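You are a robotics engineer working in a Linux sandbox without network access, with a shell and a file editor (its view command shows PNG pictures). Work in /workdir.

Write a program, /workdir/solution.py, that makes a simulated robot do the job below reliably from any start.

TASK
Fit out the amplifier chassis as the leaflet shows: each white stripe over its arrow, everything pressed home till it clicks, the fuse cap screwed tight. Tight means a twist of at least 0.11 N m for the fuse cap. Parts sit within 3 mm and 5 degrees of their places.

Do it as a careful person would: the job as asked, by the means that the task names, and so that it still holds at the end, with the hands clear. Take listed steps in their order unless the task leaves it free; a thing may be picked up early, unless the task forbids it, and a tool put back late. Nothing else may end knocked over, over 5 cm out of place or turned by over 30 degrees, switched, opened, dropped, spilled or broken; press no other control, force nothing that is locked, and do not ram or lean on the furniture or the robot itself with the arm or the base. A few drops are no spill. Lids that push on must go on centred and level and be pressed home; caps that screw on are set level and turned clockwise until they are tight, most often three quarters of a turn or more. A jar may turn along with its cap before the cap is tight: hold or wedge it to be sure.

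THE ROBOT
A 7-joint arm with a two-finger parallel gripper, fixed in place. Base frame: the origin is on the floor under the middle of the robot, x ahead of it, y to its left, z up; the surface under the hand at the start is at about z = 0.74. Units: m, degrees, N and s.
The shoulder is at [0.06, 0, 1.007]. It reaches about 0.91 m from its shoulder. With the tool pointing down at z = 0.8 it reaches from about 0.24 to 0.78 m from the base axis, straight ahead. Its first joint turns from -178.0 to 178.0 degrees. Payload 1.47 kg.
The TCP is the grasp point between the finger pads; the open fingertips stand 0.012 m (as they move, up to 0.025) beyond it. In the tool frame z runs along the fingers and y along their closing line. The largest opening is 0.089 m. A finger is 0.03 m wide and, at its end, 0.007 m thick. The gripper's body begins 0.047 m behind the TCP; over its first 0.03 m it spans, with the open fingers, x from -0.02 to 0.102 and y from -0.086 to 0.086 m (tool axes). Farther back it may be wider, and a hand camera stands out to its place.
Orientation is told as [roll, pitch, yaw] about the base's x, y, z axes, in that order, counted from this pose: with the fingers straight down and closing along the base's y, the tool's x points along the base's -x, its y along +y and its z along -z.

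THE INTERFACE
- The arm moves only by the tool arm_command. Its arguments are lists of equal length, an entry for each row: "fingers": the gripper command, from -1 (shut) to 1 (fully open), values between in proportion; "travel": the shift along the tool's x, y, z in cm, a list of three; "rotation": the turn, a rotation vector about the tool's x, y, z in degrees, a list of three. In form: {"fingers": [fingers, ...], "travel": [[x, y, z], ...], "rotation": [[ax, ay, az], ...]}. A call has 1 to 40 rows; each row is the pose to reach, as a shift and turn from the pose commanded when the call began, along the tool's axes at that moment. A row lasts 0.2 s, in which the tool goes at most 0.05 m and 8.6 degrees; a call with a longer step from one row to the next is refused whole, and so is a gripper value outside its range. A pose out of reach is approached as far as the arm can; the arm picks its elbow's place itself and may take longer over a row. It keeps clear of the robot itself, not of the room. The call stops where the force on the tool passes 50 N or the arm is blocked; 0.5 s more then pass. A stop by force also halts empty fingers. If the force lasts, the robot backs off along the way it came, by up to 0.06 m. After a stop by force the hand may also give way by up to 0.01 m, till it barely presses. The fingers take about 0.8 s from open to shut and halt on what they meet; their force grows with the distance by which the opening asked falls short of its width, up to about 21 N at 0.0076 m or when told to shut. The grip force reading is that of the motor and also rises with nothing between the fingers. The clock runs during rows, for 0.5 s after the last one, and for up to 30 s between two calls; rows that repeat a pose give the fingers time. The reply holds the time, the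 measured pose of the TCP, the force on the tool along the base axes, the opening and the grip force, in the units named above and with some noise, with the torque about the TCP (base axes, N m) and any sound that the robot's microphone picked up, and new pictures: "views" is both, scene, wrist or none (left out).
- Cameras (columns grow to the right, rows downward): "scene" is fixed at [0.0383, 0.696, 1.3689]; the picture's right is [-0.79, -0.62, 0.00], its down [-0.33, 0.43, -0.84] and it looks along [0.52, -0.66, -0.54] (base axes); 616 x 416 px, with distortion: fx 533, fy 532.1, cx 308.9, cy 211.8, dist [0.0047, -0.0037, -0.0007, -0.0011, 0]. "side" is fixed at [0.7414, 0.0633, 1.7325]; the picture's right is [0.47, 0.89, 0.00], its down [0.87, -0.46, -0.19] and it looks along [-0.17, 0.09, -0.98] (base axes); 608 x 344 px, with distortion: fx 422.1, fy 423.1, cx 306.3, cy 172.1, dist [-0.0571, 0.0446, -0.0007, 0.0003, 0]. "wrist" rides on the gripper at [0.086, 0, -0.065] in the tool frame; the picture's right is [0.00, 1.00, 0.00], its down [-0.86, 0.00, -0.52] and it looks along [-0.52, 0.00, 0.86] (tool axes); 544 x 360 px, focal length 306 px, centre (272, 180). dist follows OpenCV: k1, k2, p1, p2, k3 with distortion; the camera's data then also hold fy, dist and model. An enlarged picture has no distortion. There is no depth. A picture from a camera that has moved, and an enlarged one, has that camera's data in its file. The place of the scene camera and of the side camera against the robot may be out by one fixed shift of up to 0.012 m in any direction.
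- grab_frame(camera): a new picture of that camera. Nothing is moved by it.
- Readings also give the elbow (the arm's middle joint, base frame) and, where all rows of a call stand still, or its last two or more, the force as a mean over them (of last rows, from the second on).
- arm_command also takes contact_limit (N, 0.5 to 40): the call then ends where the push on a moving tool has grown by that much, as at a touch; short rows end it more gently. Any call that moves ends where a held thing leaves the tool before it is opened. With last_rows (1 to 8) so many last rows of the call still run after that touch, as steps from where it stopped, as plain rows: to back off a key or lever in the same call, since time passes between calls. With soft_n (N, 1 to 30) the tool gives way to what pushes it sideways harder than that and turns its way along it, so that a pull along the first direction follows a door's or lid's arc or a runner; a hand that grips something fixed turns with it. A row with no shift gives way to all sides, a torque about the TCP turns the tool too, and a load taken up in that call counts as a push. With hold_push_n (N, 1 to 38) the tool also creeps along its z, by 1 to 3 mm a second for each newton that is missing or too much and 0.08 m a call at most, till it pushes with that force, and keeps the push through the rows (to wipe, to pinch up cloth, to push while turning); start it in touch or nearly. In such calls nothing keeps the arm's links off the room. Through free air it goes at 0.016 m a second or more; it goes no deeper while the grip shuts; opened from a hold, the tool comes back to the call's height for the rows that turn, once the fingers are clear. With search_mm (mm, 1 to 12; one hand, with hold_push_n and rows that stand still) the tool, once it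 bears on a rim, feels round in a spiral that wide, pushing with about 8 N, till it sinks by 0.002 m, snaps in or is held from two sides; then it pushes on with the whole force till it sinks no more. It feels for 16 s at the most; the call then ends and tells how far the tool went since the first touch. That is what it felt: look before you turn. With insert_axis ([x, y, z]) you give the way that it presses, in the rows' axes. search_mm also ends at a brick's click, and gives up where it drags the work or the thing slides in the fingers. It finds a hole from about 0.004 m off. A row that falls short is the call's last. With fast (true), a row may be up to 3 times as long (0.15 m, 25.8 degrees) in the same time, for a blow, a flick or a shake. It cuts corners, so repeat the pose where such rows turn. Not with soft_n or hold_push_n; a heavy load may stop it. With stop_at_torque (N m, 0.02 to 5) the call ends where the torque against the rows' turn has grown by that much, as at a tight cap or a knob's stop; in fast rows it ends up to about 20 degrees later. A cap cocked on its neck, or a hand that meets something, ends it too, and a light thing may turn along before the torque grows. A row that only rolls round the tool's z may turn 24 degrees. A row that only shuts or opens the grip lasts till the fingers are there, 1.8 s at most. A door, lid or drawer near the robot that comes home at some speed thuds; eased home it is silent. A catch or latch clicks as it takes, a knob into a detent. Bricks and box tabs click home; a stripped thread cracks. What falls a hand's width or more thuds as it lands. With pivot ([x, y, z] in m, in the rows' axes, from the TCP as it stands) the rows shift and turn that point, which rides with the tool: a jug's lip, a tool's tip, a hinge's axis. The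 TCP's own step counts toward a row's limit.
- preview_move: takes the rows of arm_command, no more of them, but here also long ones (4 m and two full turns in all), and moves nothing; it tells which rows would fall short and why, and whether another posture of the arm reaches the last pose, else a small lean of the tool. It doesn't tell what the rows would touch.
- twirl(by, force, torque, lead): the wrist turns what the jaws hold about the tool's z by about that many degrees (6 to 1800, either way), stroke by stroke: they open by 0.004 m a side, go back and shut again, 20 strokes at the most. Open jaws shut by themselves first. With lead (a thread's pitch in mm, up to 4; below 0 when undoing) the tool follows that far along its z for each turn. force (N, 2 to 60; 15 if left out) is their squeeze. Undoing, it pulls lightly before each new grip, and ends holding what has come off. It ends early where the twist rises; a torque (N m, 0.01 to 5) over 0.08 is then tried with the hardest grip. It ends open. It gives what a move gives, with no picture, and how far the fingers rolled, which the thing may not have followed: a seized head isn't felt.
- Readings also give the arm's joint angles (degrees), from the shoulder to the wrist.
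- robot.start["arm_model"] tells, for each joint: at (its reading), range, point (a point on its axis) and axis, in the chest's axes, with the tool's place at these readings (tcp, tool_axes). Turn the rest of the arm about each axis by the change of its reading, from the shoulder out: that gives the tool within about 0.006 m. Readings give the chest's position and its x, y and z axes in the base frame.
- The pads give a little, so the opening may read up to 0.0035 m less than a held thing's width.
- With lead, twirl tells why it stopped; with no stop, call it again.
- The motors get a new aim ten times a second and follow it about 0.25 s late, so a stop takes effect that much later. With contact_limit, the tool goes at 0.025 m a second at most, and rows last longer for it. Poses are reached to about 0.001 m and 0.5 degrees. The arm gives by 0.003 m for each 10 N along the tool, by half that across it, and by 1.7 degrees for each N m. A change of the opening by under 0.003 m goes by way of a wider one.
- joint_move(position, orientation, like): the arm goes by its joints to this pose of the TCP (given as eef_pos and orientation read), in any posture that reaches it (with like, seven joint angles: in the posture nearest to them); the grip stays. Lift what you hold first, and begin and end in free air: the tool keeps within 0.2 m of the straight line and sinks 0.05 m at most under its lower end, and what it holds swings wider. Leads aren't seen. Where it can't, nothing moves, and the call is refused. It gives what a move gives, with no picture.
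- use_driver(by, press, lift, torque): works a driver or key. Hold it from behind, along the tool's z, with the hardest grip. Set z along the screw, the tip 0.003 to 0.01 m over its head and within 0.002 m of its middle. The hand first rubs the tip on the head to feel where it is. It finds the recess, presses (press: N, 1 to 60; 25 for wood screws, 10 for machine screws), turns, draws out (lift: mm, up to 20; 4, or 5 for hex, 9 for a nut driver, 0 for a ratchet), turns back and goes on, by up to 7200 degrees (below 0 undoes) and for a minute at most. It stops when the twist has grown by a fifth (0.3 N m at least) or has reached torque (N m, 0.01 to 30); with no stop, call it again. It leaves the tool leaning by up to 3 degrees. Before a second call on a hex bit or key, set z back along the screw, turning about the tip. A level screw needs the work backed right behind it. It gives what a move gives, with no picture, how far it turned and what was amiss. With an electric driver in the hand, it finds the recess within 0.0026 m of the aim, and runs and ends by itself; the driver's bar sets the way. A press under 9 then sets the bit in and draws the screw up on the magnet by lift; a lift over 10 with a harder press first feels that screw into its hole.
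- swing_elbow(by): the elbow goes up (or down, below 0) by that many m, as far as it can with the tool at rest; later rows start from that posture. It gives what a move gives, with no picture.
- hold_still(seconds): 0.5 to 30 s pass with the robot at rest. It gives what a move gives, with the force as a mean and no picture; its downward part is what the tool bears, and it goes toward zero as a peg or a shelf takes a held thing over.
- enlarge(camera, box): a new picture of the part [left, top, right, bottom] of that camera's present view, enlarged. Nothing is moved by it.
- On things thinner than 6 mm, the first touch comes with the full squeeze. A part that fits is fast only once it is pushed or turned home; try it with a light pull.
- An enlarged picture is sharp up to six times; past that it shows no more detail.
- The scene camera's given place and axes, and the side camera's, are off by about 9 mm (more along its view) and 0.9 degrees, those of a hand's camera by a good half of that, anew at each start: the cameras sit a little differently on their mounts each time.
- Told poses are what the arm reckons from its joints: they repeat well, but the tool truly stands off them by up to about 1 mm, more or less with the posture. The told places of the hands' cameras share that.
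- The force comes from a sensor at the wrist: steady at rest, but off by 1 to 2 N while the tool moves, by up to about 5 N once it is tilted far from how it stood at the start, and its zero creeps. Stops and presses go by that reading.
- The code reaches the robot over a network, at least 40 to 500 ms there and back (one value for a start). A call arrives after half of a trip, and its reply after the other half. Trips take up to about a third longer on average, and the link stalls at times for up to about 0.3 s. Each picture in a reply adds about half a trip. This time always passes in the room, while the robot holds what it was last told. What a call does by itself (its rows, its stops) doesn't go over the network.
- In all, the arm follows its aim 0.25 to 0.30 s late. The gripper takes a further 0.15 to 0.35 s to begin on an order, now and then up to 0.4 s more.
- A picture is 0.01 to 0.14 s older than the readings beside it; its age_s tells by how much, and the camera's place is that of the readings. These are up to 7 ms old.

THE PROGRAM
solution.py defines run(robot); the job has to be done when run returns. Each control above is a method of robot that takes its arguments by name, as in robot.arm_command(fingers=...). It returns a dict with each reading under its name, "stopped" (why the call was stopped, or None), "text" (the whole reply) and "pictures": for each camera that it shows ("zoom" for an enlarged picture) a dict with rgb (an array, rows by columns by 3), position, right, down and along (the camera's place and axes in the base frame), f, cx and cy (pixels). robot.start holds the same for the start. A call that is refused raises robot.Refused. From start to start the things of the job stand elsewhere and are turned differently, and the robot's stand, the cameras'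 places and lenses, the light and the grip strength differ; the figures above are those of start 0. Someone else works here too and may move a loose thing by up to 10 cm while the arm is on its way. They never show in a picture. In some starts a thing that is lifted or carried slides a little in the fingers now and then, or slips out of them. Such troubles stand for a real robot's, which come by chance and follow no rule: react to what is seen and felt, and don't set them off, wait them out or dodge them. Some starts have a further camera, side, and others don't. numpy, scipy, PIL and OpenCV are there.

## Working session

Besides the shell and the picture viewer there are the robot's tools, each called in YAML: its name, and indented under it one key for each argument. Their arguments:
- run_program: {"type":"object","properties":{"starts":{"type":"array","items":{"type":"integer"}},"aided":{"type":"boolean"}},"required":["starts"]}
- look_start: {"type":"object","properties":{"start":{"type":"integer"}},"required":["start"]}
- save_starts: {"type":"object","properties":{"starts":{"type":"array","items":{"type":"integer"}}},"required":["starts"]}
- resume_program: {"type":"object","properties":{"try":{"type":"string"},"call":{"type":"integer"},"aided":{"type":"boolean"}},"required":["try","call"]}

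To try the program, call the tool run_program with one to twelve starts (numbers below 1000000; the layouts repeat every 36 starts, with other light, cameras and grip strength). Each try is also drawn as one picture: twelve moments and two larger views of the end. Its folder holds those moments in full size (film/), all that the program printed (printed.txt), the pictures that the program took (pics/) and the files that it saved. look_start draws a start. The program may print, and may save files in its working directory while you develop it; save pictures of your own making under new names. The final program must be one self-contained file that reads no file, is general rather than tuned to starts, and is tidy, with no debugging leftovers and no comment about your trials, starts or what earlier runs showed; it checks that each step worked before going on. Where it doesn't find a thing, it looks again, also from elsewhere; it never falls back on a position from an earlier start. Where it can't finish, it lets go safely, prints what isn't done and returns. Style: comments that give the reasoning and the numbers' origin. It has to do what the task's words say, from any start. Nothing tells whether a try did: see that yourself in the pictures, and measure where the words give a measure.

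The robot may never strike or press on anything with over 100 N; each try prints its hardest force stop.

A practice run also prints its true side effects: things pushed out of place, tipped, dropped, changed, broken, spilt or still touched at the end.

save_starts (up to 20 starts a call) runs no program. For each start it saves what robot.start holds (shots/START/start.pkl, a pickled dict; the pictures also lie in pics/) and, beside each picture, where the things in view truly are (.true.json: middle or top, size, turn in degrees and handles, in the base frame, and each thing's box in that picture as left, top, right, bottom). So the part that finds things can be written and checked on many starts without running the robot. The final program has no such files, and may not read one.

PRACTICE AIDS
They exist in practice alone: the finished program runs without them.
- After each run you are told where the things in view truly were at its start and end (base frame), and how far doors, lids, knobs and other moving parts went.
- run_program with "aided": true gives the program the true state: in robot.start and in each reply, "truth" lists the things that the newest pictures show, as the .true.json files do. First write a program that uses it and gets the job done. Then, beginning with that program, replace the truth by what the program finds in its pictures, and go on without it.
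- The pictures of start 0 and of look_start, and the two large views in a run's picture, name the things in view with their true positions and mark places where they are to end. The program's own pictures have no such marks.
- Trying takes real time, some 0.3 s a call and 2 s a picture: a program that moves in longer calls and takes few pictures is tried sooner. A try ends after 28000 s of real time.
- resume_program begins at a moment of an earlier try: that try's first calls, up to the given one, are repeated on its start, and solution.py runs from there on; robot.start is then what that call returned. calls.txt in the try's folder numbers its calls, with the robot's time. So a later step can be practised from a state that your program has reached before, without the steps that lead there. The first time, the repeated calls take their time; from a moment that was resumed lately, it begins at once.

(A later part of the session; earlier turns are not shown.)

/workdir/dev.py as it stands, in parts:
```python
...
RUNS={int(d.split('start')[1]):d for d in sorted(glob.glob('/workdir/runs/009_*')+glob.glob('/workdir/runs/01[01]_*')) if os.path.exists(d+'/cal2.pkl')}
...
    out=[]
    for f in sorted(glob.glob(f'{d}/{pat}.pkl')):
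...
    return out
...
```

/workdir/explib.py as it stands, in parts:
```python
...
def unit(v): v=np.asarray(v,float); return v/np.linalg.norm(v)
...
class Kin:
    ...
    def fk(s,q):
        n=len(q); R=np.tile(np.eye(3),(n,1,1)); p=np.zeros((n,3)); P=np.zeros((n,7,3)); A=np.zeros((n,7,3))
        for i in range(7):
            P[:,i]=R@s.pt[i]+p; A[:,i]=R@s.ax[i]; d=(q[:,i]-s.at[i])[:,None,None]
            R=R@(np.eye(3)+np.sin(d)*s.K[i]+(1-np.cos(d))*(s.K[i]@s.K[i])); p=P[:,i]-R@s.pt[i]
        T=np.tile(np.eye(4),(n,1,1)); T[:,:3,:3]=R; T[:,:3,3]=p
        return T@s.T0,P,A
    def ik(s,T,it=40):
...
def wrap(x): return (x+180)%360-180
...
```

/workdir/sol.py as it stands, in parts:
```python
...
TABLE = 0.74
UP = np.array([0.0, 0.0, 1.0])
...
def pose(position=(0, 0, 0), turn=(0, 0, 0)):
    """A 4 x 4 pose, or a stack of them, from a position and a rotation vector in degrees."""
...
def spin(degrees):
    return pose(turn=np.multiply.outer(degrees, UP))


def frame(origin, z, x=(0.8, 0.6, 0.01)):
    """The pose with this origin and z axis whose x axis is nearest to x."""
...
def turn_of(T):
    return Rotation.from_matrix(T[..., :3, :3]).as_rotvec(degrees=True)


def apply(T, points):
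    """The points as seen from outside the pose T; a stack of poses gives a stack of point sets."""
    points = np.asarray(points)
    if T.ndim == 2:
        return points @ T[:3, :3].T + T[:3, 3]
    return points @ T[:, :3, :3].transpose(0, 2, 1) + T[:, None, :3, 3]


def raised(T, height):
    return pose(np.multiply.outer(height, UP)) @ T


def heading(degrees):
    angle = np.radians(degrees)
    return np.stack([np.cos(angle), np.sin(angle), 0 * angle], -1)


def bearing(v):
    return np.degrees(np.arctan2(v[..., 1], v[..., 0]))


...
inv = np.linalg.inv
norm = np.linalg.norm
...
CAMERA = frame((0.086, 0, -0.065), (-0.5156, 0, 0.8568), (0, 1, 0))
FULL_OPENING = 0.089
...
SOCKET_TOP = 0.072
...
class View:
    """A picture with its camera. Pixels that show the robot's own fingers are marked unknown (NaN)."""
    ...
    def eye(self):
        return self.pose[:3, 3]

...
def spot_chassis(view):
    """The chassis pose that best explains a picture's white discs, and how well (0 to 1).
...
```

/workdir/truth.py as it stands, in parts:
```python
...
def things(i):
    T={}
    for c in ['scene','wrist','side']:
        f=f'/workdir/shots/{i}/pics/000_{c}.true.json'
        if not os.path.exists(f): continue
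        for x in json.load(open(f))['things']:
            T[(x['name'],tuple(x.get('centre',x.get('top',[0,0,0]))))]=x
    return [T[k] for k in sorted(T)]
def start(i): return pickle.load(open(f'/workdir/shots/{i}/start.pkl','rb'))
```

```bash
cd /workdir && cat explib.py dev.py t_search.py truth.py mk.sh
```

```text
import numpy as np, cv2, pickle, time
from scipy.spatial.transform import Rotation as Rot
np.set_printoptions(precision=4, suppress=True, linewidth=200)
R0=np.diag([-1.,1.,-1.])
def unit(v): v=np.asarray(v,float); return v/np.linalg.norm(v)
def pose(p,R=np.eye(3)):
    T=np.eye(4); T[:3,:3]=R; T[:3,3]=p; return T
def rot(axis,deg): return Rot.from_rotvec(unit(axis)*np.radians(deg)).as_matrix()
def rpy(a): return Rot.from_euler('xyz',a,degrees=True).as_matrix()@R0
def to_rpy(R): return Rot.from_matrix(R@R0).as_euler('xyz',degrees=True)
def inv(T): return np.linalg.inv(T)
def frame_zx(z,x):
    z=unit(z); y=unit(np.cross(z,x)); return np.c_[np.cross(y,z),y,z]
class Arm:
    def __init__(s,robot):
        s.r=robot; s.g=1.0; s.take(robot.start); s.log=[]
    def take(s,r):
        s.last=r
        if 'eef_pos' in r:
            s.T=pose(r['eef_pos'],rpy(r['orientation'])); s.q=np.array(r['joint angles']); s.width=r['width']; s.F=np.array(r['contact_force'])
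        if r.get('truth'): s.truth=r['truth']
        return r
    def move(s,T,step=0.04,astep=8,hold=0,v=False,**kw):
        D=inv(s.T)@T; rv=Rot.from_matrix(D[:3,:3]).as_rotvec(degrees=True)
        n=int(max(1,np.ceil(np.linalg.norm(D[:3,3])/step),np.ceil(np.linalg.norm(rv)/astep)))
        if n+hold>40:
            s.move(s.T@pose(D[:3,3]/2,Rot.from_rotvec(rv/2,degrees=True).as_matrix()),step,astep,**kw); return s.move(T,step,astep,hold,v,**kw)
        f=[min(1,(k+1)/n) for k in range(n+hold)]
        r=s.take(s.r.arm_command(fingers=[s.g]*len(f),travel=[(D[:3,3]*100*k).tolist() for k in f],rotation=[(rv*k).tolist() for k in f],**kw))
        if v or 'short' in r['text']: say('MOVE',r)
        return r
    def shift(s,d,**kw): return s.move(pose(s.T[:3,3]+d,s.T[:3,:3]),**kw)
    def grip(s,g,n=1,**kw):
        s.g=g
        r=s.take(s.r.arm_command(fingers=[g]*n,travel=[[0,0,0]]*n,rotation=[[0,0,0]]*n,**kw)); print('GRIP',g,r['width'],r['grip_force'],r['contact_force'],r['stopped']); return r
    def opening(s,w,n=1): return s.grip(w/0.089*2-1,n)
    def jm(s,T,like=None):
        kw={} if like is None else {'like':list(map(float,like))}
        return s.take(s.r.joint_move(position=T[:3,3].tolist(),orientation=to_rpy(T[:3,:3]).tolist(),**kw))
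    def keep(s,name,r,p):
        cv2.imwrite(name+'.png',p['rgb'][:,:,::-1])
        pickle.dump(dict(pic=p,T=s.T,q=s.q,width=s.width,truth=r.get('truth')),open(name+'.pkl','wb'))
        if r.get('truth'): s.truth=r['truth']
        return p
    def snap(s,name,cam='wrist'):
        r=s.r.grab_frame(camera=cam); return s.keep(name,r,r['pictures'][cam])
    def zoom(s,name,cam,box):
        r=s.r.enlarge(camera=cam,box=[int(round(b)) for b in box]); return s.keep(name,r,r['pictures']['zoom'])
    def cam(s,cam):
        if cam!='wrist': return s.r.start['pictures'][cam]
        R=s.T[:3,:3]; a=np.radians(31.04)
        return dict(position=s.T[:3,3]+R@[0.086,0,-0.065],right=R[:,1],down=R@[-np.cos(a),0,-np.sin(a)],along=R@[-np.sin(a),0,np.cos(a)],f=306.5,cx=272,cy=180,rgb=np.zeros((360,544,3)))
    def zoom_at(s,name,cam,P,half):
        c=s.cam(cam); u=project(c,P); d=np.dot(np.array(P)-c['position'],c['along']); h=half*c['f']/d
        H,W=c['rgb'].shape[:2]
        return s.zoom(name,cam,[max(0,u[0]-h*W/H),max(0,u[1]-h),min(W,u[0]+h*W/H),min(H,u[1]+h)])
    def thing(s,name,near=None):
        L=[t for t in s.truth if t['name']==name]
        if near is not None: L.sort(key=lambda t:np.linalg.norm(np.array(t['centre'][:2])-near[:2]))
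        return L[0] if L else None
def project(c,P):
    d=np.asarray(P)-c['position']; z=d@c['along']
    return np.stack([c['cx']+c['f']*(d@c['right'])/z,c['cy']+c['f']*(d@c['down'])/z],-1)
def cam_over(P,dist,yaw,lean=0):
    """tool pose such that the wrist camera looks at P from dist; lean=0: tool vertical"""
    R=rot([0,0,1],yaw)@rot([0,1,0],lean)@R0; a=np.radians(31.04)
    al=R@[-np.sin(a),0,np.cos(a)]
    return pose(np.array(P)-al*dist-R@[0.086,0,-0.065],R)
def down(p,yaw): return pose(p,rot([0,0,1],yaw)@R0)
def brief(r): return ' | '.join(l for l in r['text'].split('\n') if not l.startswith(('chest','elbow','joint')))
CH=pose([0.5686,0.1043,0.74],rot([0,0,1],-90+0.11))
def ch(u,v,z): return (CH@[u,v,z,1])[:3]
class Kin:
    def __init__(s,start):
        m=start['arm_model']; s.at=np.radians(m['at']); s.lim=np.radians(m['range']); s.pt=np.array(m['point'])+start['chest position']
        s.ax=np.array([unit(a) for a in m['axis']]); s.T0=pose(np.array(m['tcp'])+start['chest position'],Rot.from_matrix(np.array(m['tool_axes']).T).as_matrix())
        s.K=np.array([np.cross(np.eye(3),a) for a in s.ax])
    def fk(s,q):
        n=len(q); R=np.tile(np.eye(3),(n,1,1)); p=np.zeros((n,3)); P=np.zeros((n,7,3)); A=np.zeros((n,7,3))
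        for i in range(7):
            P[:,i]=R@s.pt[i]+p; A[:,i]=R@s.ax[i]; d=(q[:,i]-s.at[i])[:,None,None]
            R=R@(np.eye(3)+np.sin(d)*s.K[i]+(1-np.cos(d))*(s.K[i]@s.K[i])); p=P[:,i]-R@s.pt[i]
        T=np.tile(np.eye(4),(n,1,1)); T[:,:3,:3]=R; T[:,:3,3]=p
        return T@s.T0,P,A
    def ik(s,T,it=40):
        T=np.array(T).reshape(-1,4,4); n=len(T); az=np.arctan2(T[:,1,3],T[:,0,3]-0.06)
        q=np.tile(np.radians([0,25,0,85,0,70,0.]),(n,1)); q[:,0]=az
        F,_,A=s.fk(q); x=T[:,:3,0]; q[:,6]=np.arctan2(np.sum(np.cross(F[:,:3,0],x)*A[:,6],1),np.sum(F[:,:3,0]*x,1))
        for k in range(it):
            F,P,A=s.fk(q); e=np.c_[T[:,:3,3]-F[:,:3,3],0.25*Rot.from_matrix(T[:,:3,:3]@F[:,:3,:3].transpose(0,2,1)).as_rotvec()]
            J=np.concatenate([np.cross(A,F[:,None,:3,3]-P),0.25*A],2).transpose(0,2,1).copy(); J[:,:,2]=0
            dq=(J.transpose(0,2,1)@np.linalg.solve(J@J.transpose(0,2,1)+1e-4*np.eye(6),e[:,:,None]))[:,:,0]
            q+=dq*np.minimum(1,0.4/np.abs(dq).max(1,keepdims=True).clip(1e-9)); q[:,3]=q[:,3].clip(np.radians(25),None)
        q[:,6]=(q[:,6]+np.pi)%(2*np.pi)-np.pi
        return np.degrees(q),np.linalg.norm(e,axis=1)
def go(a,T,v=False):
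    if not hasattr(a,'kin'): a.kin=Kin(a.r.start)
    q,e=a.kin.ik(T)
    r=a.jm(T,q[0].clip(-174,178))
    if v: print('JM want',q[0].round(0),e,'got',a.q,r['stopped'])
    return r
def say(tag,r):
    extra=[l for l in r['text'].split('\n') if not l.startswith(('chest','elbow','joint','clock','eef','orien','contact_f','wrist_t','width','grip_f'))]
    print(tag,r.get('clock'),r.get('eef_pos'),r.get('orientation'),'F',r.get('contact_force'),'M',r.get('wrist_torque'),'w',r.get('width'),r.get('grip_force'),[e[:150] for e in extra])
def tr(a,name,near=None):
    t=a.thing(name,near); print('  TRUE',t and (t['name'],t['centre'],t['yaw'],t['tilt'],t['foot_top_z'])); return t
def prep(a):
    a.kin=Kin(a.r.start)
    if a.T[2,3]<1.08: a.shift([0,0,1.08-a.T[2,3]])
    a.move(a.T@pose([0,0,0],rot([0,0,1],-a.q[6]))); go(a,a.T)
def wrap(x): return (x+180)%360-180
def st(a,tag,r,name):
    a.snap(tag); t=a.thing(name,a.T[:2,3])
    extra=[l[:60] for l in r['text'].split('\n') if not l.startswith(('chest','elbow','joint','clock','eef','orien','contact_f','wrist_t','width','grip_f'))]
    print(tag,r['eef_pos'],r['orientation'],'F',r['contact_force'],'M',r['wrist_torque'],'w',r['width'],extra,'TRUE',t and (t['centre'],t['yaw'],t['tilt'],t['foot_top_z']))
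def sweep(a,T,**kw):
    """move, turning the way that keeps J7 in range"""
    q=a.kin.ik(T)[0][0]
    if abs(q[6]-a.q[6])>100: a.move(a.T@pose([0,0,0],rot([0,0,1],(q[6]-a.q[6])/2)),astep=20)
    return a.move(T,**kw)
import glob,pickle,sys,os,time,json,importlib
import numpy as np,cv2
np.set_printoptions(precision=4,suppress=True,linewidth=200)
src=''.join(open(f).read() for f in sorted(glob.glob('/workdir/src/*.py')))
open('/workdir/sol.py','w').write(src)
from sol import *
import sol,truth
from tools_montage import montage
RUNS={int(d.split('start')[1]):d for d in sorted(glob.glob('/workdir/runs/009_*')+glob.glob('/workdir/runs/01[01]_*')) if os.path.exists(d+'/cal2.pkl')}
def load(d,pat,mount=np.eye(4),bal=(0,1)):
    out=[]
    for f in sorted(glob.glob(f'{d}/{pat}.pkl')):
        k=pickle.load(open(f,'rb')); v=View(k['pic'],mount,bal,k['width']); v.name=os.path.basename(f)[:-4]; v.truth=k['truth'] or []; v.T=k['T']; v.q=k['q']; out.append(v)
    return out
def alltruth(views):
    T={}
    for v in views:
        for t in v.truth:
            if 'centre' in t: T[(t['name'],round(t['centre'][0],2),round(t['centre'][1],2))]=t
    return list(T.values())
def bgr(v,g=0.7): return (255*(np.nan_to_num(v.rgb,nan=0)[:,:,::-1]/255)**g).astype(np.uint8).copy()
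KINDS={'fuse':FUSE,'fuse cap':CAP,'capacitor can':CAPACITOR,'short valve':SHORT,'tall valve':TALL,'rectifier valve':RECTIFIER,'valve shield':SHIELD}
def drawpart(im,v,kind,P,col=(0,0,255),s=1):
    pts,_=outline(v,kind,P,0.002)
    for u in v.project(apply(P,pts)): cv2.circle(im,tuple((((u+.5)*s-.5)*16).astype(int).tolist()),10,col,-1,cv2.LINE_AA,4)
    return im
from dev import *
cal=pickle.load(open('tmp/cal.pkl','rb')); GT=pickle.load(open('tmp/gt.pkl','rb')); M=pickle.load(open('tmp/mat.pkl','rb'))
def one(s):
    d=RUNS[s]; ch,X=cal[s]; S=load(d,'s??',X,M[s]); t0=time.time(); out='%d'%s; fig=[]
    region=lattice(.48,.48,.004)+np.r_[ch[:2,3],0]
    def allowed(k,P):
        c=apply(inv(ch),k.middle(P)); return not(abs(c[0])<.16 and -.1<c[1]<.08) and .24<norm(k.middle(P)[:2]-[.06,0])<.93
    for name,k in KINDS.items():
        if k is FUSE: continue
        R=search(S,k,region,[(0,.741)]+([(90,.74)] if k.keyed else []),allowed)
        G=[P for n,P,t in GT[s] if n==name]
        ok=lambda P,g: norm(k.middle(P)-k.middle(g))<.006 and P[:3,2]@g[:3,2]>.99
        best=[max([sc for sc,P in R if ok(P,g)]+[0]) for g in G]
        F=[(sc,P) for sc,P in R if all(norm(k.middle(P)-k.middle(g))>.03 for g in G)]
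        N=[(sc,P) for sc,P in R if not any(ok(P,g) for g in G) and any(norm(k.middle(P)-k.middle(g))<=.03 for g in G)]
        f=max([sc for sc,P in F]+[0]); n=max([sc for sc,P in N]+[0])
        out+=' | %s %s f%02d n%02d%s'%(name[:5],'/'.join('%02d'%(100*b) for b in best),100*f,100*n,'!!' if min(best)<f+.08 else '')
    return (out if '!!' in out else '')+' %.0fs'%(time.time()-t0)
if __name__=='__main__':
    cv2.setNumThreads(1)
    from multiprocessing import Pool
    with Pool(2) as p:
        for o in p.imap(one,[int(a) for a in sys.argv[1:]] or sorted(RUNS)): print(o,end='\n' if '!!' in o else '',flush=True)
import json,pickle,os
def things(i):
    T={}
    for c in ['scene','wrist','side']:
        f=f'/workdir/shots/{i}/pics/000_{c}.true.json'
        if not os.path.exists(f): continue
        for x in json.load(open(f))['things']:
            T[(x['name'],tuple(x.get('centre',x.get('top',[0,0,0]))))]=x
    return [T[k] for k in sorted(T)]
def start(i): return pickle.load(open(f'/workdir/shots/{i}/start.pkl','rb'))
#!/bin/bash
cat /workdir/explib.py "$1" > /workdir/solution.py
```

View /workdir/start0/pics/000_scene.png

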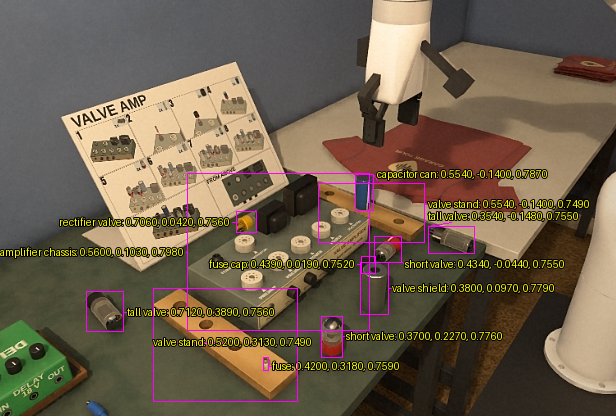

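```bash
cd /workdir && cat exp/e6.py && cat t_fit.py t_cal.py && cat tools_montage.py && python -c "
import truth
for t in truth.things(0): print({k:v for k,v in t.items() if k not in ('box',)})
s=truth.start(0); print(s.keys()); print(s['arm_model'])"
```

```text
def view(P,dist,lean,roll):
    az=np.degrees(np.arctan2(P[1],P[0]-0.06))
    R=rot([0,0,1],az)@rot([0,1,0],-lean)@rot([0,0,1],180+roll)@R0; c=np.radians(31.04)
    return pose(np.array(P)-R@[-np.sin(c),0,np.cos(c)]*dist-R@[0.086,0,-0.065],R)
def run(robot):
    t0=time.time(); a=Arm(robot); a.kin=Kin(robot.start); seen={}
    c=a.thing('amplifier chassis'); C=np.r_[c['centre'][:2],0.81]
    if a.T[2,3]<1.08: a.shift([0,0,1.08-a.T[2,3]])
    a.move(a.T@pose([0,0,0],rot([0,0,1],-a.q[6])))
    try: go(a,a.T)
    except robot.Refused as e: print('REFUSED',a.q)
    az=np.arctan2(C[1],C[0]-0.06)
    for i,r in enumerate((0.40,0.58,0.76)):
        for j,t in enumerate((-0.26,0,0.26)[::1 if i%2==0 else -1]):
            b=az+t/max(r,0.45); T=view([0.06+r*np.cos(b),r*np.sin(b),0.74],0.43,31,0)
            a.move(T,step=0.048,hold=1); a.snap('s%d%d'%(i,j))
            for t in a.truth:
                if t['name'] in('short valve','tall valve','rectifier valve','capacitor can','valve shield','fuse cap','fuse'):
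                    seen[(t['name'],round(t['centre'][0],2),round(t['centre'][1],2))]=t
    for k,(lean,roll) in enumerate([(15,-90),(25,0),(15,90)]):
        T=view(C,0.36,lean,roll); a.move(T,step=0.048,hold=2); a.zoom_at('cal%d'%k,'wrist',C,0.13)
    for n,t in enumerate(sorted(seen.values(),key=lambda t:np.arctan2(t['centre'][1],t['centre'][0]-.06))):
        P=np.array(t['centre']); far=np.hypot(P[0]-.06,P[1])>0.7
        for k,(lean,roll) in enumerate([(35 if far else 31,0),(33 if far else 12,55 if n%2 else -55)]):
            T=view(P,0.28,lean,roll)
            if a.kin.ik(T)[1][0]>1e-3: continue
            a.move(T,step=0.048,hold=1); a.zoom_at('p%d_%s_%d'%(n,t['name'].replace(' ',''),k),'wrist',P,0.065)
from dev import *
cal=pickle.load(open('tmp/cal.pkl','rb')); GT={}; stats={}; tiles=[]
for s,d in sorted(RUNS.items()):
    ch,X=cal[s]; S=load(d,'s??',X); Pv=load(d,'p*',X); GT[s]=[]
    for t in alltruth(S+Pv):
        if t['name'] not in KINDS: continue
        k=KINDS[t['name']]; c=np.array(t['centre'])
        V=[v for v in Pv if norm(v.project(c)-[272,180])<70 and norm(v.eye-c)<.3]; close=len(V)>0
        if not V: V=sorted([v for v in S if v.sees(c)],key=lambda v:norm(v.eye-c))[:4]
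        if t['tilt']<10: axes=[UP]
        else: axes=[heading(t['yaw']+a)*np.sin(np.radians(t['tilt']))+UP*np.cos(np.radians(t['tilt'])) for a in(90,-90)]
        R=[fit_part(V,k,frame(c-a*k.length/2,a,(0.01,0,1)),(3,3,2,3,3,.01),(4,2.5,1.5,1,1)) for a in axes]
        P,sh=max(R,key=lambda r:r[1]); GT[s].append((t['name'],P,t))
        e=(k.middle(P)-c)*1000; tilt=np.degrees(np.arccos(P[2,2]))
        if close:
            stats.setdefault((k.name,t['tilt']>10),[]).append(np.r_[e,tilt-t['tilt'],sh,min(r[1] for r in R)])
            if abs(e).max()>2.6 or sh<.5 or abs(tilt-t['tilt'])>2.5: print(s,k.name,e.round(1),round(tilt,1),t['tilt'],round(sh,2),len(V))
            if s==21 or (s==26 and 10<t['tilt']<60): tiles+=[drawpart(bgr(v),v,k,P)[30:330,122:422] for v in V[:2]]
for k,v in stats.items(): print(k,len(v),np.mean(v,0).round(2),np.std(v,0).round(2))
pickle.dump(GT,open('tmp/gt.pkl','wb')); montage(tiles,6,'tmp/a.png')
from dev import *
cal={}
for s,d in sorted(RUNS.items()):
    t0=time.time(); V=load(d,'s??'); C=load(d,'cal?')
    t=[t for t in alltruth(V) if t['name']=='amplifier chassis'][0]
    G=pose(np.r_[t['centre'][:2],.74],t['yaw']*UP)@pose((0,.007,0))
    sc,ch=max((spot_chassis(v) for v in (V[1],V[4])),key=lambda e:e[0]); t1=time.time()
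    e0=inv(G)@ch
    ch,X,n=calibrate(V+C,ch); e=inv(G)@ch; cal[s]=(ch,X)
    print(s,'%.2f'%sc,(e0[:2,3]*1e3).round(0),turn_of(e0)[2].round(0),'|',(e[:3,3]*1e3).round(1),turn_of(e)[2].round(1),'X',(X[:3,3]*1e3).round(1),turn_of(X).round(2),n,calibrate.dbg[0],'%.2f'%calibrate.dbg[1],'t %.1f %.1f'%(t1-t0,time.time()-t1))
pickle.dump(cal,open('tmp/cal.pkl','wb'))
import sys, cv2, numpy as np
def montage(files, cols, out, scale=1.0, labels=None):
    ims=[cv2.imread(f) if isinstance(f,str) else f for f in files]
    h=max(i.shape[0] for i in ims); w=max(i.shape[1] for i in ims)
    rows=(len(ims)+cols-1)//cols
    M=np.zeros((rows*h,cols*w,3),np.uint8)
    for k,i in enumerate(ims):
        r,c=divmod(k,cols); M[r*h:r*h+i.shape[0],c*w:c*w+i.shape[1]]=i
        if labels: cv2.putText(M,str(labels[k]),(c*w+5,r*h+20),0,0.7,(0,255,255),2)
    if scale!=1: M=cv2.resize(M,None,fx=scale,fy=scale,interpolation=cv2.INTER_AREA if scale<1 else cv2.INTER_CUBIC)
    cv2.imwrite(out,M)
{'name': 'amplifier chassis', 'centre': [0.56, 0.103, 0.798], 'size': [0.32, 0.174, 0.116], 'yaw': -90.0, 'tilt': 0, 'foot_top_z': [0.74, 0.856]}
{'name': 'capacitor can', 'centre': [0.554, -0.14, 0.787], 'size': [0.034, 0.034, 0.084], 'yaw': -114.0, 'tilt': 0, 'foot_top_z': [0.744, 0.829]}
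{'name': 'fuse', 'centre': [0.42, 0.318, 0.759], 'size': [0.006, 0.006, 0.032], 'yaw': 87.0, 'tilt': 0, 'foot_top_z': [0.743, 0.775]}
{'name': 'fuse cap', 'centre': [0.439, 0.019, 0.752], 'size': [0.025, 0.024, 0.025], 'yaw': -149.0, 'tilt': 0, 'foot_top_z': [0.74, 0.765]}
{'name': 'rectifier valve', 'centre': [0.706, 0.042, 0.756], 'size': [0.032, 0.032, 0.083], 'yaw': -5.0, 'tilt': 91, 'foot_top_z': [0.738, 0.773]}
{'name': 'short valve', 'centre': [0.37, 0.227, 0.776], 'size': [0.032, 0.032, 0.071], 'yaw': 93.0, 'tilt': 0, 'foot_top_z': [0.74, 0.811]}
{'name': 'short valve', 'centre': [0.434, -0.044, 0.755], 'size': [0.032, 0.032, 0.071], 'yaw': -2.0, 'tilt': 93, 'foot_top_z': [0.735, 0.776]}
{'name': 'tall valve', 'centre': [0.354, -0.148, 0.755], 'size': [0.032, 0.032, 0.093], 'yaw': 87.0, 'tilt': 91, 'foot_top_z': [0.736, 0.775]}
{'name': 'tall valve', 'centre': [0.712, 0.389, 0.756], 'size': [0.032, 0.032, 0.093], 'yaw': -100.0, 'tilt': 91, 'foot_top_z': [0.739, 0.772]}
{'name': 'valve shield', 'centre': [0.38, 0.097, 0.779], 'size': [0.04, 0.04, 0.078], 'yaw': 4.0, 'tilt': 0, 'foot_top_z': [0.74, 0.818]}
{'name': 'valve stand', 'centre': [0.52, 0.313, 0.749], 'size': [0.054, 0.27, 0.018], 'yaw': -93.0, 'tilt': 0, 'foot_top_z': [0.74, 0.758]}
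{'name': 'valve stand', 'centre': [0.554, -0.14, 0.749], 'size': [0.054, 0.27, 0.018], 'yaw': -92.0, 'tilt': 0, 'foot_top_z': [0.74, 0.758]}
dict_keys(['stopped', 'text', 'clock', 'eef_pos', 'orientation', 'contact_force', 'wrist_torque', 'width', 'grip_force', 'joint angles', 'elbow', 'chest position', 'chest axes', 'pictures', 'arm_model'])
{'at': [81.34, -49.97, -48.23, 126.49, -34.86, 91.6, -135.5], 'range': [[-175.0, 175.0], [-116.0, 118.0], [-175.0, 175.0], [-3.0, 181.0], [-175.0, 175.0], [-95.0, 178.0], [-175.0, 175.0]], 'point': [[0.06, 0.0, 0.0], [0.06, 0.0, 0.0], [0.0262, -0.2218, 0.1884], [0.0683, -0.2055, 0.2152], [0.3423, 0.0016, 0.2883], [0.3423, 0.0016, 0.2883], [0.3966, 0.0548, 0.1913]], 'axis': [[0.0, 0.0, 1.0], [-0.9886, 0.1506, 0.0], [-0.1153, -0.757, 0.6431], [-0.5864, 0.5745, 0.5711], [0.7132, 0.7004, 0.0277], [-0.7007, 0.7135, -0.0004], [0.0001, -0.0004, -1.0]], 'slides': [False, False, False, False, False, False, False], 'tcp': [0.3966, 0.0548, 0.0415], 'tool_axes': [[-1.0, 0.0002, -0.0001], [0.0002, 1.0, -0.0004], [0.0001, -0.0004, -1.0]]}
```

```bash
cd /workdir && cat > tmp/x.py <<'E'
from dev import *
import explib
for s in (36,21,25):
    d=RUNS[s]; V=load(d,'s??')+load(d,'cal?')+load(d,'p*')
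    k=explib.Kin(truth.start(s))
    q,e=k.ik(np.array([v.T for v in V]))
    F=k.fk(np.radians([v.q for v in V]))[0]
    for v,a,f in list(zip(V,q,F))[::3]: print(s,v.name[:8],v.q.round(0),a.round(0),((f-v.T)[:3,3]*1e3).round(1))
for s in (0,1,2,3,25,30):
    st=truth.start(s); print(s,st['eef_pos'],st['orientation'],st['joint angles'],st['chest position'],st['chest axes'][0],list(st['pictures']))
E
PYTHONPATH=. python tmp/x.py; ls runs; sed -n 1,12p runs/014_start0/calls.txt | cut -c1-200; ls runs/014_start0 | head -50
```

```text
003_start0
004_start0
005_start0
006_start0
008_start0
009_start0
009_start1
009_start10
009_start11
009_start2
009_start3
009_start4
009_start5
009_start6
009_start7
009_start8
009_start9
010_start12
010_start13
010_start14
010_start15
010_start16
010_start17
010_start18
010_start19
010_start2
010_start36
010_start39
010_start6
011_start20
011_start21
011_start22
011_start23
011_start24
011_start25
011_start26
011_start27
011_start28
011_start29
011_start30
011_start31
012_start0
013_start0
014_start0
1 0.9 s arm_command
2 5.3 s arm_command
3 7.0 s joint_move
4 8.6 s arm_command
5 10.2 s arm_command
6 12.8 s arm_command
7 14.5 s arm_command
8 16.6 s arm_command
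9 16.9 s grab_frame
10 18.8 s arm_command
11 19.0 s grab_frame
12 21.2 s arm_command
calls.txt
d1.pkl
d1.png
d2.pkl
d2.png
film
film.png
g.pkl
g.png
in.pkl
in.png
out.pkl
out.png
over.pkl
over.png
pics
printed.txt
pull.pkl
pull.png
rel.pkl
rel.png
solution.py
tw+.pkl
tw+.png
tw-.pkl
tw-.png
tw0.pkl
tw0.png
z.pkl
z.pngTraceback (most recent call last):
  File "/workdir/tmp/x.py", line 1, in <module>
    from dev import *
  File "/workdir/dev.py", line 2, in <module>
    import numpy as np,cv2
ModuleNotFoundError: No module named 'cv2'
```

```bash
cd /workdir && echo $PYTHONPATH; cat > px <<'E'
#!/bin/bash
# run a scratch script given on stdin from /workdir
cd /workdir; cat > /workdir/_x.py; OMP_NUM_THREADS=1 OPENBLAS_NUM_THREADS=1 python /workdir/_x.py "$@"
E
chmod +x px; ./px < tmp/x.py
```

```text
36 s00 [-20. -48.  -2. 151.  -2.  46.   1.] [-22. -48.   0. 151.   1.  46.  -1.] [-0.  -0.1 -0.3]
36 s10 [ 15. -10.  21. 122.   7.  37.  -6.] [ 37. -10.   0. 123.   1.  36.  -1.] [-0.1  0.7  0.2]
36 s20 [-8. 26. -0. 78.  0. 45. -0.] [-8. 26.  0. 78.  0. 45. -0.] [-0.   0.6 -0.6]
36 cal0 [  3. -16.  -5. 125.   2.  56.  75.] [ -2. -15.   0. 125.   4.  56.  74.] [ 0.1 -0.3 -0.2]
36 p0_tallv [-23. -67.  -5. 180.  -8.  36.   5.] [-27. -67.   0. 180.  -0.  36.   0.] [-0.2 -0.1 -0.4]
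36 p1_capac [ -5.   0.  -5. 121.  -1.  47. -49.] [-10.  -0.   0. 121.  -1.  47. -49.] [ 0.1 -0.4  0.2]
36 p3_fusec [ -1. -46.   7. 173.  11.  22.  -7.] [  3. -46.   0. 173.   0.  22.  -0.] [-0.  -0.2 -0.2]
36 p4_recti [ 10.  27. -13.  90.   8.  51.  46.] [-1. 26.  0. 91.  1. 51. 50.] [ 0.2  0.3 -0. ]
36 p6_tallv [ 44.  29. -14.  99.  17.  18. -12.] [ 31.  28.   0. 100.  -0.  17.   0.] [ 0.3 -0.2 -0.4]
36 p7_short [ 76. -28. -30. 145. -21.  49. -31.] [ 44. -24.   0. 146.  -2.  47. -45.] [ 0.1 -0.4 -0.4]
21 s00 [-53. -62. -34. 147. -48.  64.  38.] [-105.  -48.    0.  151.   -0.   46.    0.] [-0.4  0.6 -0.6]
21 s10 [  1. -14. -44. 122. -17.  38.  12.] [-46. -10.   0. 122.  -0.  36.   0.] [ 0.1  0.7 -0.1]
21 s20 [  52.  -38. -124.   75.  -41.   53.   21.] [-91.  26.   0.  77.  -0.  46.   0.] [ 0.3 -0.   0.3]
21 cal0 [  29.   10. -117.  113.   16.   58.   67.] [-84.  -4.   0. 113.   4.  57.  76.] [ 0.9  0.6 -0.1]
21 p0_tallv [  27.   13. -133.  145.   30.   15.  -23.] [-108.   -9.    0.  146.    1.   12.   -1.] [-0.1  0.1  0.4]
21 p1_capac [  48.   26. -140.  145.   22.   45.  -64.] [-90. -20.   0. 146.  -2.  42. -46.] [ 0.3  0.5 -0.1]
21 p3_tallv [  55.   44. -136.  162.   58.   32.  -40.] [-86. -34.   0. 166.  -0.  17.   0.] [-0.3  0.3 -0.1]
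21 p4_fusec [  43.   63. -137.  160.   48.   70.    5.] [-88. -46.   0. 164.   3.  50.  42.] [-0.2  0.   0.1]
21 p6_short [  79.   84. -142.  173.   56.   64.  -39.] [-62. -71.   0. 178.  -0.  42.   0.] [-0.5  0.3 -0.2]
21 p7_fuse_ [  83.   54. -130.  153.   47.   63.  -84.] [-41. -34.   0. 156.  -2.  46. -45.] [-0.5 -0.   0.1]
25 s00 [-13. -48.   5. 151.   8.  47.  -6.] [ -6. -48.   0. 151.   1.  47.  -0.] [-0.3 -0.  -0.1]
25 s10 [ 16. -12.  35. 122.  12.  37.  -8.] [ 53. -10.   0. 123.   0.  36.  -0.] [-0.2 -0.4 -0.4]
25 s20 [ -4.  27.  15.  77. -11.  46.   6.] [ 8. 26.  0. 77. -1. 45.  1.] [ 0.1 -0.6  0.1]
25 cal0 [11. 13.  6. 93.  1. 59. 80.] [17. 13.  0. 93.  3. 59. 78.] [ 0.6 -0.7  0. ]
25 p0_tallv [ 4. 35.  3. 90. -4. 21.  3.] [ 6. 35.  0. 90. -0. 21.  0.] [-0.2 -0.   0.3]
25 p1_valve [ 11.   9.   6. 111.  -3.  48. -48.] [ 17.   9.   0. 111.  -2.  48. -48.] [-0.2 -0.1  0. ]
25 p3_short [ 22. -32.  -2. 161.  -3.  20.   2.] [ 20. -32.   0. 161.   0.  20.  -0.] [-0.3  0.3  0.2]
25 p4_short [ 13.  -5.   2. 128.   2.  45.  48.] [ 15.  -5.   0. 128.   1.  45.  48.] [-0.4 -0.1  0. ]
25 p6_fuse_ [ 46. -23.   3. 157.   4.  15.  -3.] [ 48. -23.   0. 157.   0.  15.  -0.] [ 0.4 -0.3  1.1]
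25 p7_fusec [ 35.  40.  24.  85. -34.  28. -30.] [ 53.  37.   0.  86.  -6.  24. -46.] [ 0.2 -0.2  0.5]
0 [0.3964, 0.055, 1.0486] [0.0, 0.0, 0.0] [81.3, -50.0, -48.2, 126.5, -34.9, 91.6, -135.5] [-0.0, 0.0, 1.0071] [1.0, 0.0004, 0.0] ['scene', 'wrist', 'side']
1 [0.3736, 0.1161, 1.0568] [0.0, 0.0, 0.1] [69.1, -37.1, -35.7, 127.8, -20.8, 84.1, -138.6] [0.0001, -0.0001, 1.0071] [1.0, 0.0004, 0.0] ['scene', 'wrist', 'side']
2 [0.3895, 0.0383, 1.102] [0.0, 0.0, 0.0] [77.0, -47.0, -43.2, 118.7, -30.3, 98.0, -140.2] [-0.0001, 0.0001, 1.0069] [1.0, 0.0004, 0.0] ['scene', 'wrist', 'side']
3 [0.364, 0.0122, 1.0959] [0.2, -0.1, 0.0] [77.6, -56.8, -41.1, 122.9, -34.3, 103.3, -137.0] [0.0001, -0.0001, 1.007] [1.0, 0.0, 0.0] ['scene', 'wrist', 'side']
25 [0.4414, -0.045, 1.0191] [0.1, 0.0, 0.1] [75.5, -49.6, -59.0, 123.5, -40.7, 88.3, -150.3] [-0.0, -0.0001, 1.0072] [1.0, 0.0, 0.0] ['scene', 'wrist', 'side']
30 [0.2894, -0.3868, 1.0745] [0.0, 0.1, 0.1] [-58.9, -5.7, -0.3, 105.6, -0.1, 80.1, 120.7] [-0.0001, -0.0, 1.007] [1.0, 0.0004, 0.0] ['scene', 'wrist', 'side']
```

```bash
cd /workdir
ls runs/011_start25/pics | head -8; cat runs/011_start25/pics/$(ls runs/011_start25/pics | grep json | sed -n 5p) | tr -d '\n ' | cut -c1-600; echo; grep -rh -i "preview" runs/*/printed.txt | head -5 | cut -c1-400
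./px <<'E'
from dev import *
import json
for s in range(36):
    st=truth.start(s); t=[t for t in truth.things(s) if t['name']=='amplifier chassis']
    G=pose(np.r_[t[0]['centre'][:2],.74],t[0]['yaw']*UP)@pose((0,.009,0))
    o='%d az%d r%.2f'%(s,bearing(G[:3,3]-[.06,0,0]),norm(G[:2,3]-[.06,0]))
    for c,p in st['pictures'].items():
        sc,ch=spot_chassis(View(p,opening=.089 if c=='wrist' else None)); e=inv(G)@ch
        o+=' %s %.2f(%d,%d)'%(c[:2],sc,norm(e[:2,3])*1e3,turn_of(e)[2])
    print(o)
E
```

```text
000_scene.json
000_scene.png
000_side.json
000_side.png
000_wrist.json
000_wrist.png
006_wrist.json
006_wrist.png
{"position":[0.4161,0.1838,1.1694],"right":[0.4599,-0.8879,-0.0002],"down":[-0.8879,-0.46,0.0041],"along":[-0.0037,-0.0017,-1.0],"f":306.5,"cx":272.0,"cy":180.0,"age_s":0.026}

0 az11 r0.52 sc 0.99(7,0) wr 1.00(3,0) si 1.00(11,0)
1 az-16 r0.49 sc 1.00(20,0) wr 0.50(119,-2) si 0.96(4,0)
2 az-18 r0.56 sc 0.93(37,0) wr 1.00(4,0) si 1.00(10,0)
3 az29 r0.63 sc 0.99(18,0) wr 0.40(107,92) si 1.00(1,0)
4 az19 r0.64 sc 1.00(8,0) wr 0.60(2,-2) si 1.00(19,0)
5 az39 r0.51 sc 0.99(14,-1) wr 0.55(118,-2) si 1.00(13,0)
6 az-18 r0.60 sc 1.00(16,1) wr 1.00(9,0) si 0.55(13,0)
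7 az32 r0.67 sc 0.94(36,0) wr 0.50(7,0) si 1.00(6,0)
8 az37 r0.60 sc 1.00(7,-1) wr 1.00(9,0) si 1.00(9,0)
9 az39 r0.53 sc 0.97(37,0) wr 0.83(13,2) si 0.71(17,-1)
10 az40 r0.58 sc 1.00(17,-1) wr 0.80(1,0) si 0.73(764,-175)
11 az18 r0.61 sc 1.00(29,1) wr 0.23(198,-66) si 1.00(15,0)
12 az7 r0.49 sc 0.99(26,0) wr 1.00(6,0) si 1.00(6,-1)
13 az-23 r0.50 sc 0.92(43,-1) wr 0.53(86,-177) si 1.00(1,-2)
14 az38 r0.57 sc 0.97(40,-1) wr 0.33(241,-76) si 1.00(16,0)
15 az49 r0.57 sc 0.99(36,-1) wr 0.95(6,0) si 1.00(10,0)
16 az19 r0.54 sc 0.74(10,0) wr 0.93(5,0) si 0.90(16,0)
17 az49 r0.53 sc 0.97(27,0) wr 1.00(9,1) si 1.00(12,0)
18 az29 r0.60 sc 1.00(12,0) wr 0.93(14,0) si 1.00(7,0)
19 az16 r0.61 sc 0.91(12,-1) wr 0.99(4,-1) si 0.63(9,0)
20 az44 r0.59 sc 1.00(7,0) wr 0.83(0,-2) si 1.00(8,-1)
21 az-71 r0.58 sc 1.00(10,0) wr 0.48(555,175) si 1.00(3,0)
22 az46 r0.61 sc 0.95(15,-1) wr 1.00(4,0) si 0.69(1,0)
23 az38 r0.65 sc 0.99(18,0) wr 0.37(105,34) si 1.00(11,0)
24 az-18 r0.66 sc 1.00(24,0) wr 0.33(103,179) si 0.90(3,0)
25 az26 r0.65 sc 0.99(11,0) wr 0.18(259,-155) si 1.00(11,1)
26 az-3 r0.59 sc 0.69(56,0) wr 0.46(172,71) si 1.00(18,0)
27 az21 r0.64 sc 0.96(46,0) wr 0.67(6,1) si 1.00(12,0)
28 az52 r0.52 sc 0.98(32,0) wr 1.00(2,0) si 0.75(11,0)
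29 az-63 r0.60 sc 0.98(9,0) wr 0.51(89,-178) si 1.00(8,0)
30 az-35 r0.56 sc 0.98(17,0) wr 0.83(17,1) si 1.00(15,0)
31 az28 r0.71 sc 0.90(38,0) wr 0.98(7,0) si 1.00(3,0)
32 az25 r0.60 sc 0.89(29,0) wr 0.22(292,-44) si 1.00(8,0)
33 az28 r0.57 sc 0.98(25,0) wr 0.83(7,0) si 1.00(6,0)
34 az27 r0.51 sc 0.95(45,0) wr 0.96(1,0) si 0.99(14,0)
35 az-20 r0.51 sc 0.98(15,0) wr 0.83(3,0) si 1.00(11,0)
```

```bash
cd /workdir && cat > src/e_arm.py <<'E'


# ---------------------------------------------------------------- the arm

class Setback(Exception):
    """A step did not work out; the job goes on from whatever is seen then."""


SHOULDER = np.array([0.06, 0, 1.007])
HAND_DOWN = np.diag([-1.0, 1, -1, 1])
# A row may go 0.05 m and 8.6 degrees; these leave room for rounding.
ROW_SHIFT, ROW_TURN = 0.047, 8.2


class Kinematics:
    """The arm as robot.start describes it, for whole stacks of poses. Joint angles are in degrees."""

    def __init__(self, start):
        model = start["arm_model"]
        self.at = np.array(model["at"])
        self.points = np.add(model["point"], start["chest position"])
        self.axes = unit(model["axis"])
        self.tool = frame(np.add(model["tcp"], start["chest position"]), model["tool_axes"][2], model["tool_axes"][0])

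    def forward(self, joints):
        """The tool's poses, and a point on each joint's axis with that axis."""
        T, points, axes = np.tile(np.eye(4), (len(joints), 1, 1)), [], []
        for angle, point, axis in zip((joints - self.at).T, self.points, self.axes):
            points.append(T[:, :3, :3] @ point + T[:, :3, 3])
            axes.append(T[:, :3, :3] @ axis)
            T = T @ pose(point, np.outer(angle, axis))
            T[:, :3, 3] -= T[:, :3, :3] @ point
        return T @ self.tool, np.stack(points, 1), np.stack(axes, 1)

    def solve(self, goals):
        """Joint angles for these poses with the elbow up (third joint at 0); NaN where there are none."""
        joints = np.tile([0.0, 25, 0, 85, 0, 70, 0], (len(goals), 1))
        joints[:, 0] = bearing(goals[:, :3, 3] - 0.2 * goals[:, :3, 2] - SHOULDER)
        tools, _, axes = self.forward(joints)
        have, want = tools[:, :3, 0], goals[:, :3, 0]
        joints[:, 6] = np.degrees(np.arctan2((np.cross(have, want) * axes[:, 6]).sum(1), (have * want).sum(1)))
        unsolved = np.arange(len(goals))
        for _ in range(25):
            # Damped least squares, in which a radian counts as 0.25 m.
            tools, points, axes = self.forward(joints[unsolved])
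            twist = np.cross(tools[:, :3, :3], goals[unsolved, :3, :3], axis=1).sum(2) / 2
            error = np.c_[goals[unsolved, :3, 3] - tools[:, :3, 3], 0.25 * twist]
            slopes = np.concatenate([np.cross(axes, tools[:, None, :3, 3] - points), 0.25 * axes], 2)
            slopes[:, 2] = 0
            step = slopes @ np.linalg.solve(slopes.transpose(0, 2, 1) @ slopes + 1e-4 * np.eye(6), error[..., None])
            step = np.degrees(step[..., 0])
            joints[unsolved] += step * 25 / np.maximum(abs(step).max(1, keepdims=True), 25)
            # The elbow is straight at 23 degrees, and must not fold over.
            joints[:, 3] = np.maximum(joints[:, 3], 26)
            unsolved = unsolved[norm(error, axis=1) > 0.0003]
            if not len(unsolved):
                break
        joints[:, 6] = wrap(joints[:, 6])
        joints[unsolved] = np.nan
        return joints


def rows_between(a, b):
    """How many rows it takes to get from pose a to pose b."""
    change = inv(a) @ b
    return np.maximum(norm(change[..., :3, 3], axis=-1) / ROW_SHIFT, norm(turn_of(change), axis=-1) / ROW_TURN)


def line(a, b, count):
    """That many evenly spaced poses after a, up to b."""
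    change, shares = inv(a) @ b, np.arange(1, count + 1)[:, None] / count
    return a @ pose(shares * change[:3, 3], shares * turn_of(change))


class Arm:
    """The robot's controls in terms of poses in the base frame."""

    def __init__(self, robot):
        self.robot, self.kinematics = robot, Kinematics(robot.start)
        self.opening = FULL_OPENING
        self.note(robot.start)

    def note(self, reply):
        turn = Rotation.from_euler("xyz", reply["orientation"], degrees=True).as_rotvec(degrees=True)
        self.pose = pose(reply["eef_pos"], turn) @ HAND_DOWN
        self.width, self.joints = reply["width"], np.array(reply["joint angles"])
        self.force, self.stopped, self.text = np.array(reply["contact_force"]), reply["stopped"], reply["text"]

    def rows(self, poses):
        """Rows count from the pose last commanded. Counting them from the measured one takes out standing errors."""
        change = inv(self.pose) @ poses
        return dict(fingers=[2 * self.opening / FULL_OPENING - 1] * len(poses),
                    travel=(100 * change[:, :3, 3]).tolist(), rotation=turn_of(change).tolist())

    def follow(self, path, **options):
        """Goes through the poses of a finely spaced path in as few rows as it can, till something stops it."""
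        way = np.r_[0, np.cumsum(rows_between(path[:-1], path[1:]))]
        picked = [0]
        while picked[-1] < len(path) - 1:
            picked.append(max(picked[-1] + 1, np.searchsorted(way, way[picked[-1]] + 0.9) - 1))
        # Eighteen rows turn the tool by less than 180 degrees, so each row's rotation vector is unambiguous.
        for part in np.array_split(picked[1:], (len(picked) - 2) // 18 + 1):
            self.note(self.robot.arm_command(**self.rows(path[part]), **options))
            if self.stopped or rows_between(self.pose, path[part[-1]]) > 0.25:
                return False
        return True

    def move(self, goal, pace=1.0, **options):
        """A straight move, at this share of the full speed. Tells whether it arrived."""
        count = min(int(rows_between(self.pose, goal) / pace) + 1, 40)
        self.note(self.robot.arm_command(**self.rows(line(self.pose, goal, count)), **options))
        return not self.stopped and rows_between(self.pose, goal) < 0.25

    def set_opening(self, opening):
        self.opening = float(np.clip(opening, 0, FULL_OPENING))
        self.note(self.robot.arm_command(**self.rows(self.pose[None])))

    def by_joints(self, goal):
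        """Goes to a pose in free air, and into the posture that the kinematics here assume."""
        like = np.nan_to_num(self.kinematics.solve(goal[None])[0]).clip(-170, 170)
        angles = Rotation.from_matrix((goal @ HAND_DOWN)[:3, :3]).as_euler("xyz", degrees=True)
        try:
            self.note(self.robot.joint_move(position=goal[:3, 3].tolist(), orientation=angles.tolist(), like=like.tolist()))
        except self.robot.Refused:
            return False
        return not self.stopped

    def picture(self, point=None, half=0.0):
        """The hand camera's picture, or the part of it within half (m) of a point, enlarged."""
        if point is None:
            return self.robot.grab_frame(camera="wrist")["pictures"]["wrist"]
        lens = self.robot.start["pictures"]["wrist"]
        size, local = np.array(lens["rgb"].shape[1::-1]), apply(inv(self.pose @ CAMERA), point)
        reach = size / 2 * np.clip(half * lens["f"] / local[2] / (size[1] / 2), 1 / 6, 1)
        middle = np.clip(size / 2 + lens["f"] * local[:2] / local[2], reach, size - reach)
        box = np.r_[middle - reach, middle + reach].round().astype(int)
        return self.robot.enlarge(camera="wrist", box=box.tolist())["pictures"]["zoom"]
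E
cat > mk.sh <<'E'
#!/bin/bash
# solution.py = all of src + optional experiment files
cd /workdir; cat src/*.py "$@" > /workdir/solution.py
E
cat > exp/e9.py <<'E'


import pickle
def keep(name,arm,p,truth=None):
    cv2.imwrite(name+'.png',p['rgb'][:,:,::-1]); pickle.dump(dict(pic=p,T=arm.pose,q=arm.joints,width=arm.width,truth=truth),open(name+'.pkl','wb'))
def viewpose(P,dist,lean,roll):
    R=spin(bearing(P-SHOULDER))@pose(turn=(0,-lean,0))@spin(180+roll)@HAND_DOWN
    return pose(P-apply(R@CAMERA,(0,0,dist)))@R
def jpath(arm,goal):
    a,b=arm.kinematics.solve(np.array([arm.pose,goal]))
    P=arm.kinematics.forward(np.linspace(a,b,200))[0]
    return P@inv(P[0])@arm.pose if False else np.concatenate([[arm.pose],P[1:-1],[goal]])
def run(robot):
    arm=Arm(robot)
    sc,chassis=max((spot_chassis(View(p)) for p in robot.start['pictures'].values()),key=lambda e:e[0])
    if arm.pose[2,3]<1.08: arm.move(raised(arm.pose,1.08-arm.pose[2,3]))
    arm.move(arm.pose@spin(-arm.joints[6]))
    print('jm',arm.by_joints(arm.pose),arm.joints)
    az=bearing(chassis[:3,3]-SHOULDER)
    for i,r in enumerate((0.40,0.58,0.76)):
        for j,t in enumerate(np.linspace(-.27,.27,7)[::1 if i%2==0 else -1]):
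            T=viewpose(SHOULDER*(1,1,0)+r*heading(az+np.degrees(t/r))+TABLE*UP,.43,31,0)
            if not arm.follow(jpath(arm,T)): print('short',i,j,arm.text[-200:])
            r_=robot.grab_frame(camera='wrist'); keep('s%d%d'%(i,j),arm,r_['pictures']['wrist'],r_.get('truth'))
    C=apply(chassis,SOCKET_TOP*UP)
    for k,(lean,roll) in enumerate([(15,-90),(25,0),(15,90)]):
        arm.follow(jpath(arm,viewpose(C,.36,lean,roll))); keep('cal%d'%k,arm,arm.picture(C,.13))
    if abs(robot.start['eef_pos'][0]-.4414)>.002: return
    # preview experiment
    arm.follow(jpath(arm,viewpose(np.array([.5,0,.74]),.43,0,0)))
    rng=np.random.default_rng(0); log=[]
    while len(log)<500:
        r=rng.choice([rng.uniform(.2,.45),rng.uniform(.45,.9)]); lean=rng.choice([0,rng.uniform(-75,75),rng.uniform(-75,75)]); roll=rng.uniform(-180,180)
        T=pose(SHOULDER*(1,1,0)+r*heading(rng.uniform(-60,60))+rng.uniform(.76,.95)*UP)
        T=T@spin(bearing(T[:3,3]-SHOULDER)+180+roll)@pose(turn=(0,lean,0))@HAND_DOWN
        q=arm.kinematics.solve(T[None])[0]
        if np.isnan(q[0]): continue
        res=robot.preview_move(**arm.rows(jpath(arm,T)[9::10]))
        log.append((T,q,res['text']))
    pickle.dump(log,open('preview.pkl','wb')); print(res.keys(),res['stopped'])
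E
./mk.sh exp/e9.py; ./px <<'E'
from dev import *
import explib
k=Kinematics(truth.start(25)); V=load(RUNS[25],'p*')
T=np.array([v.T for v in V]); print(k.solve(T).round(0)[:5]); print(explib.Kin(truth.start(25)).ik(T)[0].round(0)[:5])
T=np.tile(T,(200,1,1)); t=time.time(); k.solve(T); print(len(T),time.time()-t)
T[:,0,3]+=.5; t=time.time(); k.solve(T); print(len(T),time.time()-t)
E
```

```text
[[  6.  35.   0.  90.  -0.  21.   0.]
 [  2.  34.   0.  91.   6.  22.  47.]
 [ 11.  -6.   0. 138.   1.  16.  -1.]
 [ 17.   9.   0. 111.  -2.  48. -48.]
 [ 14.  52.   0.  59.   0.  34.  -0.]]
[[  6.  35.   0.  90.  -0.  21.   0.]
 [  2.  34.   0.  91.   6.  22.  47.]
 [ 11.  -6.   0. 138.   1.  16.  -1.]
 [ 17.   9.   0. 111.  -2.  48. -48.]
 [ 14.  52.   0.  59.   0.  34.  -0.]]
3600 0.1191246509552002
3600 0.49020838737487793
```

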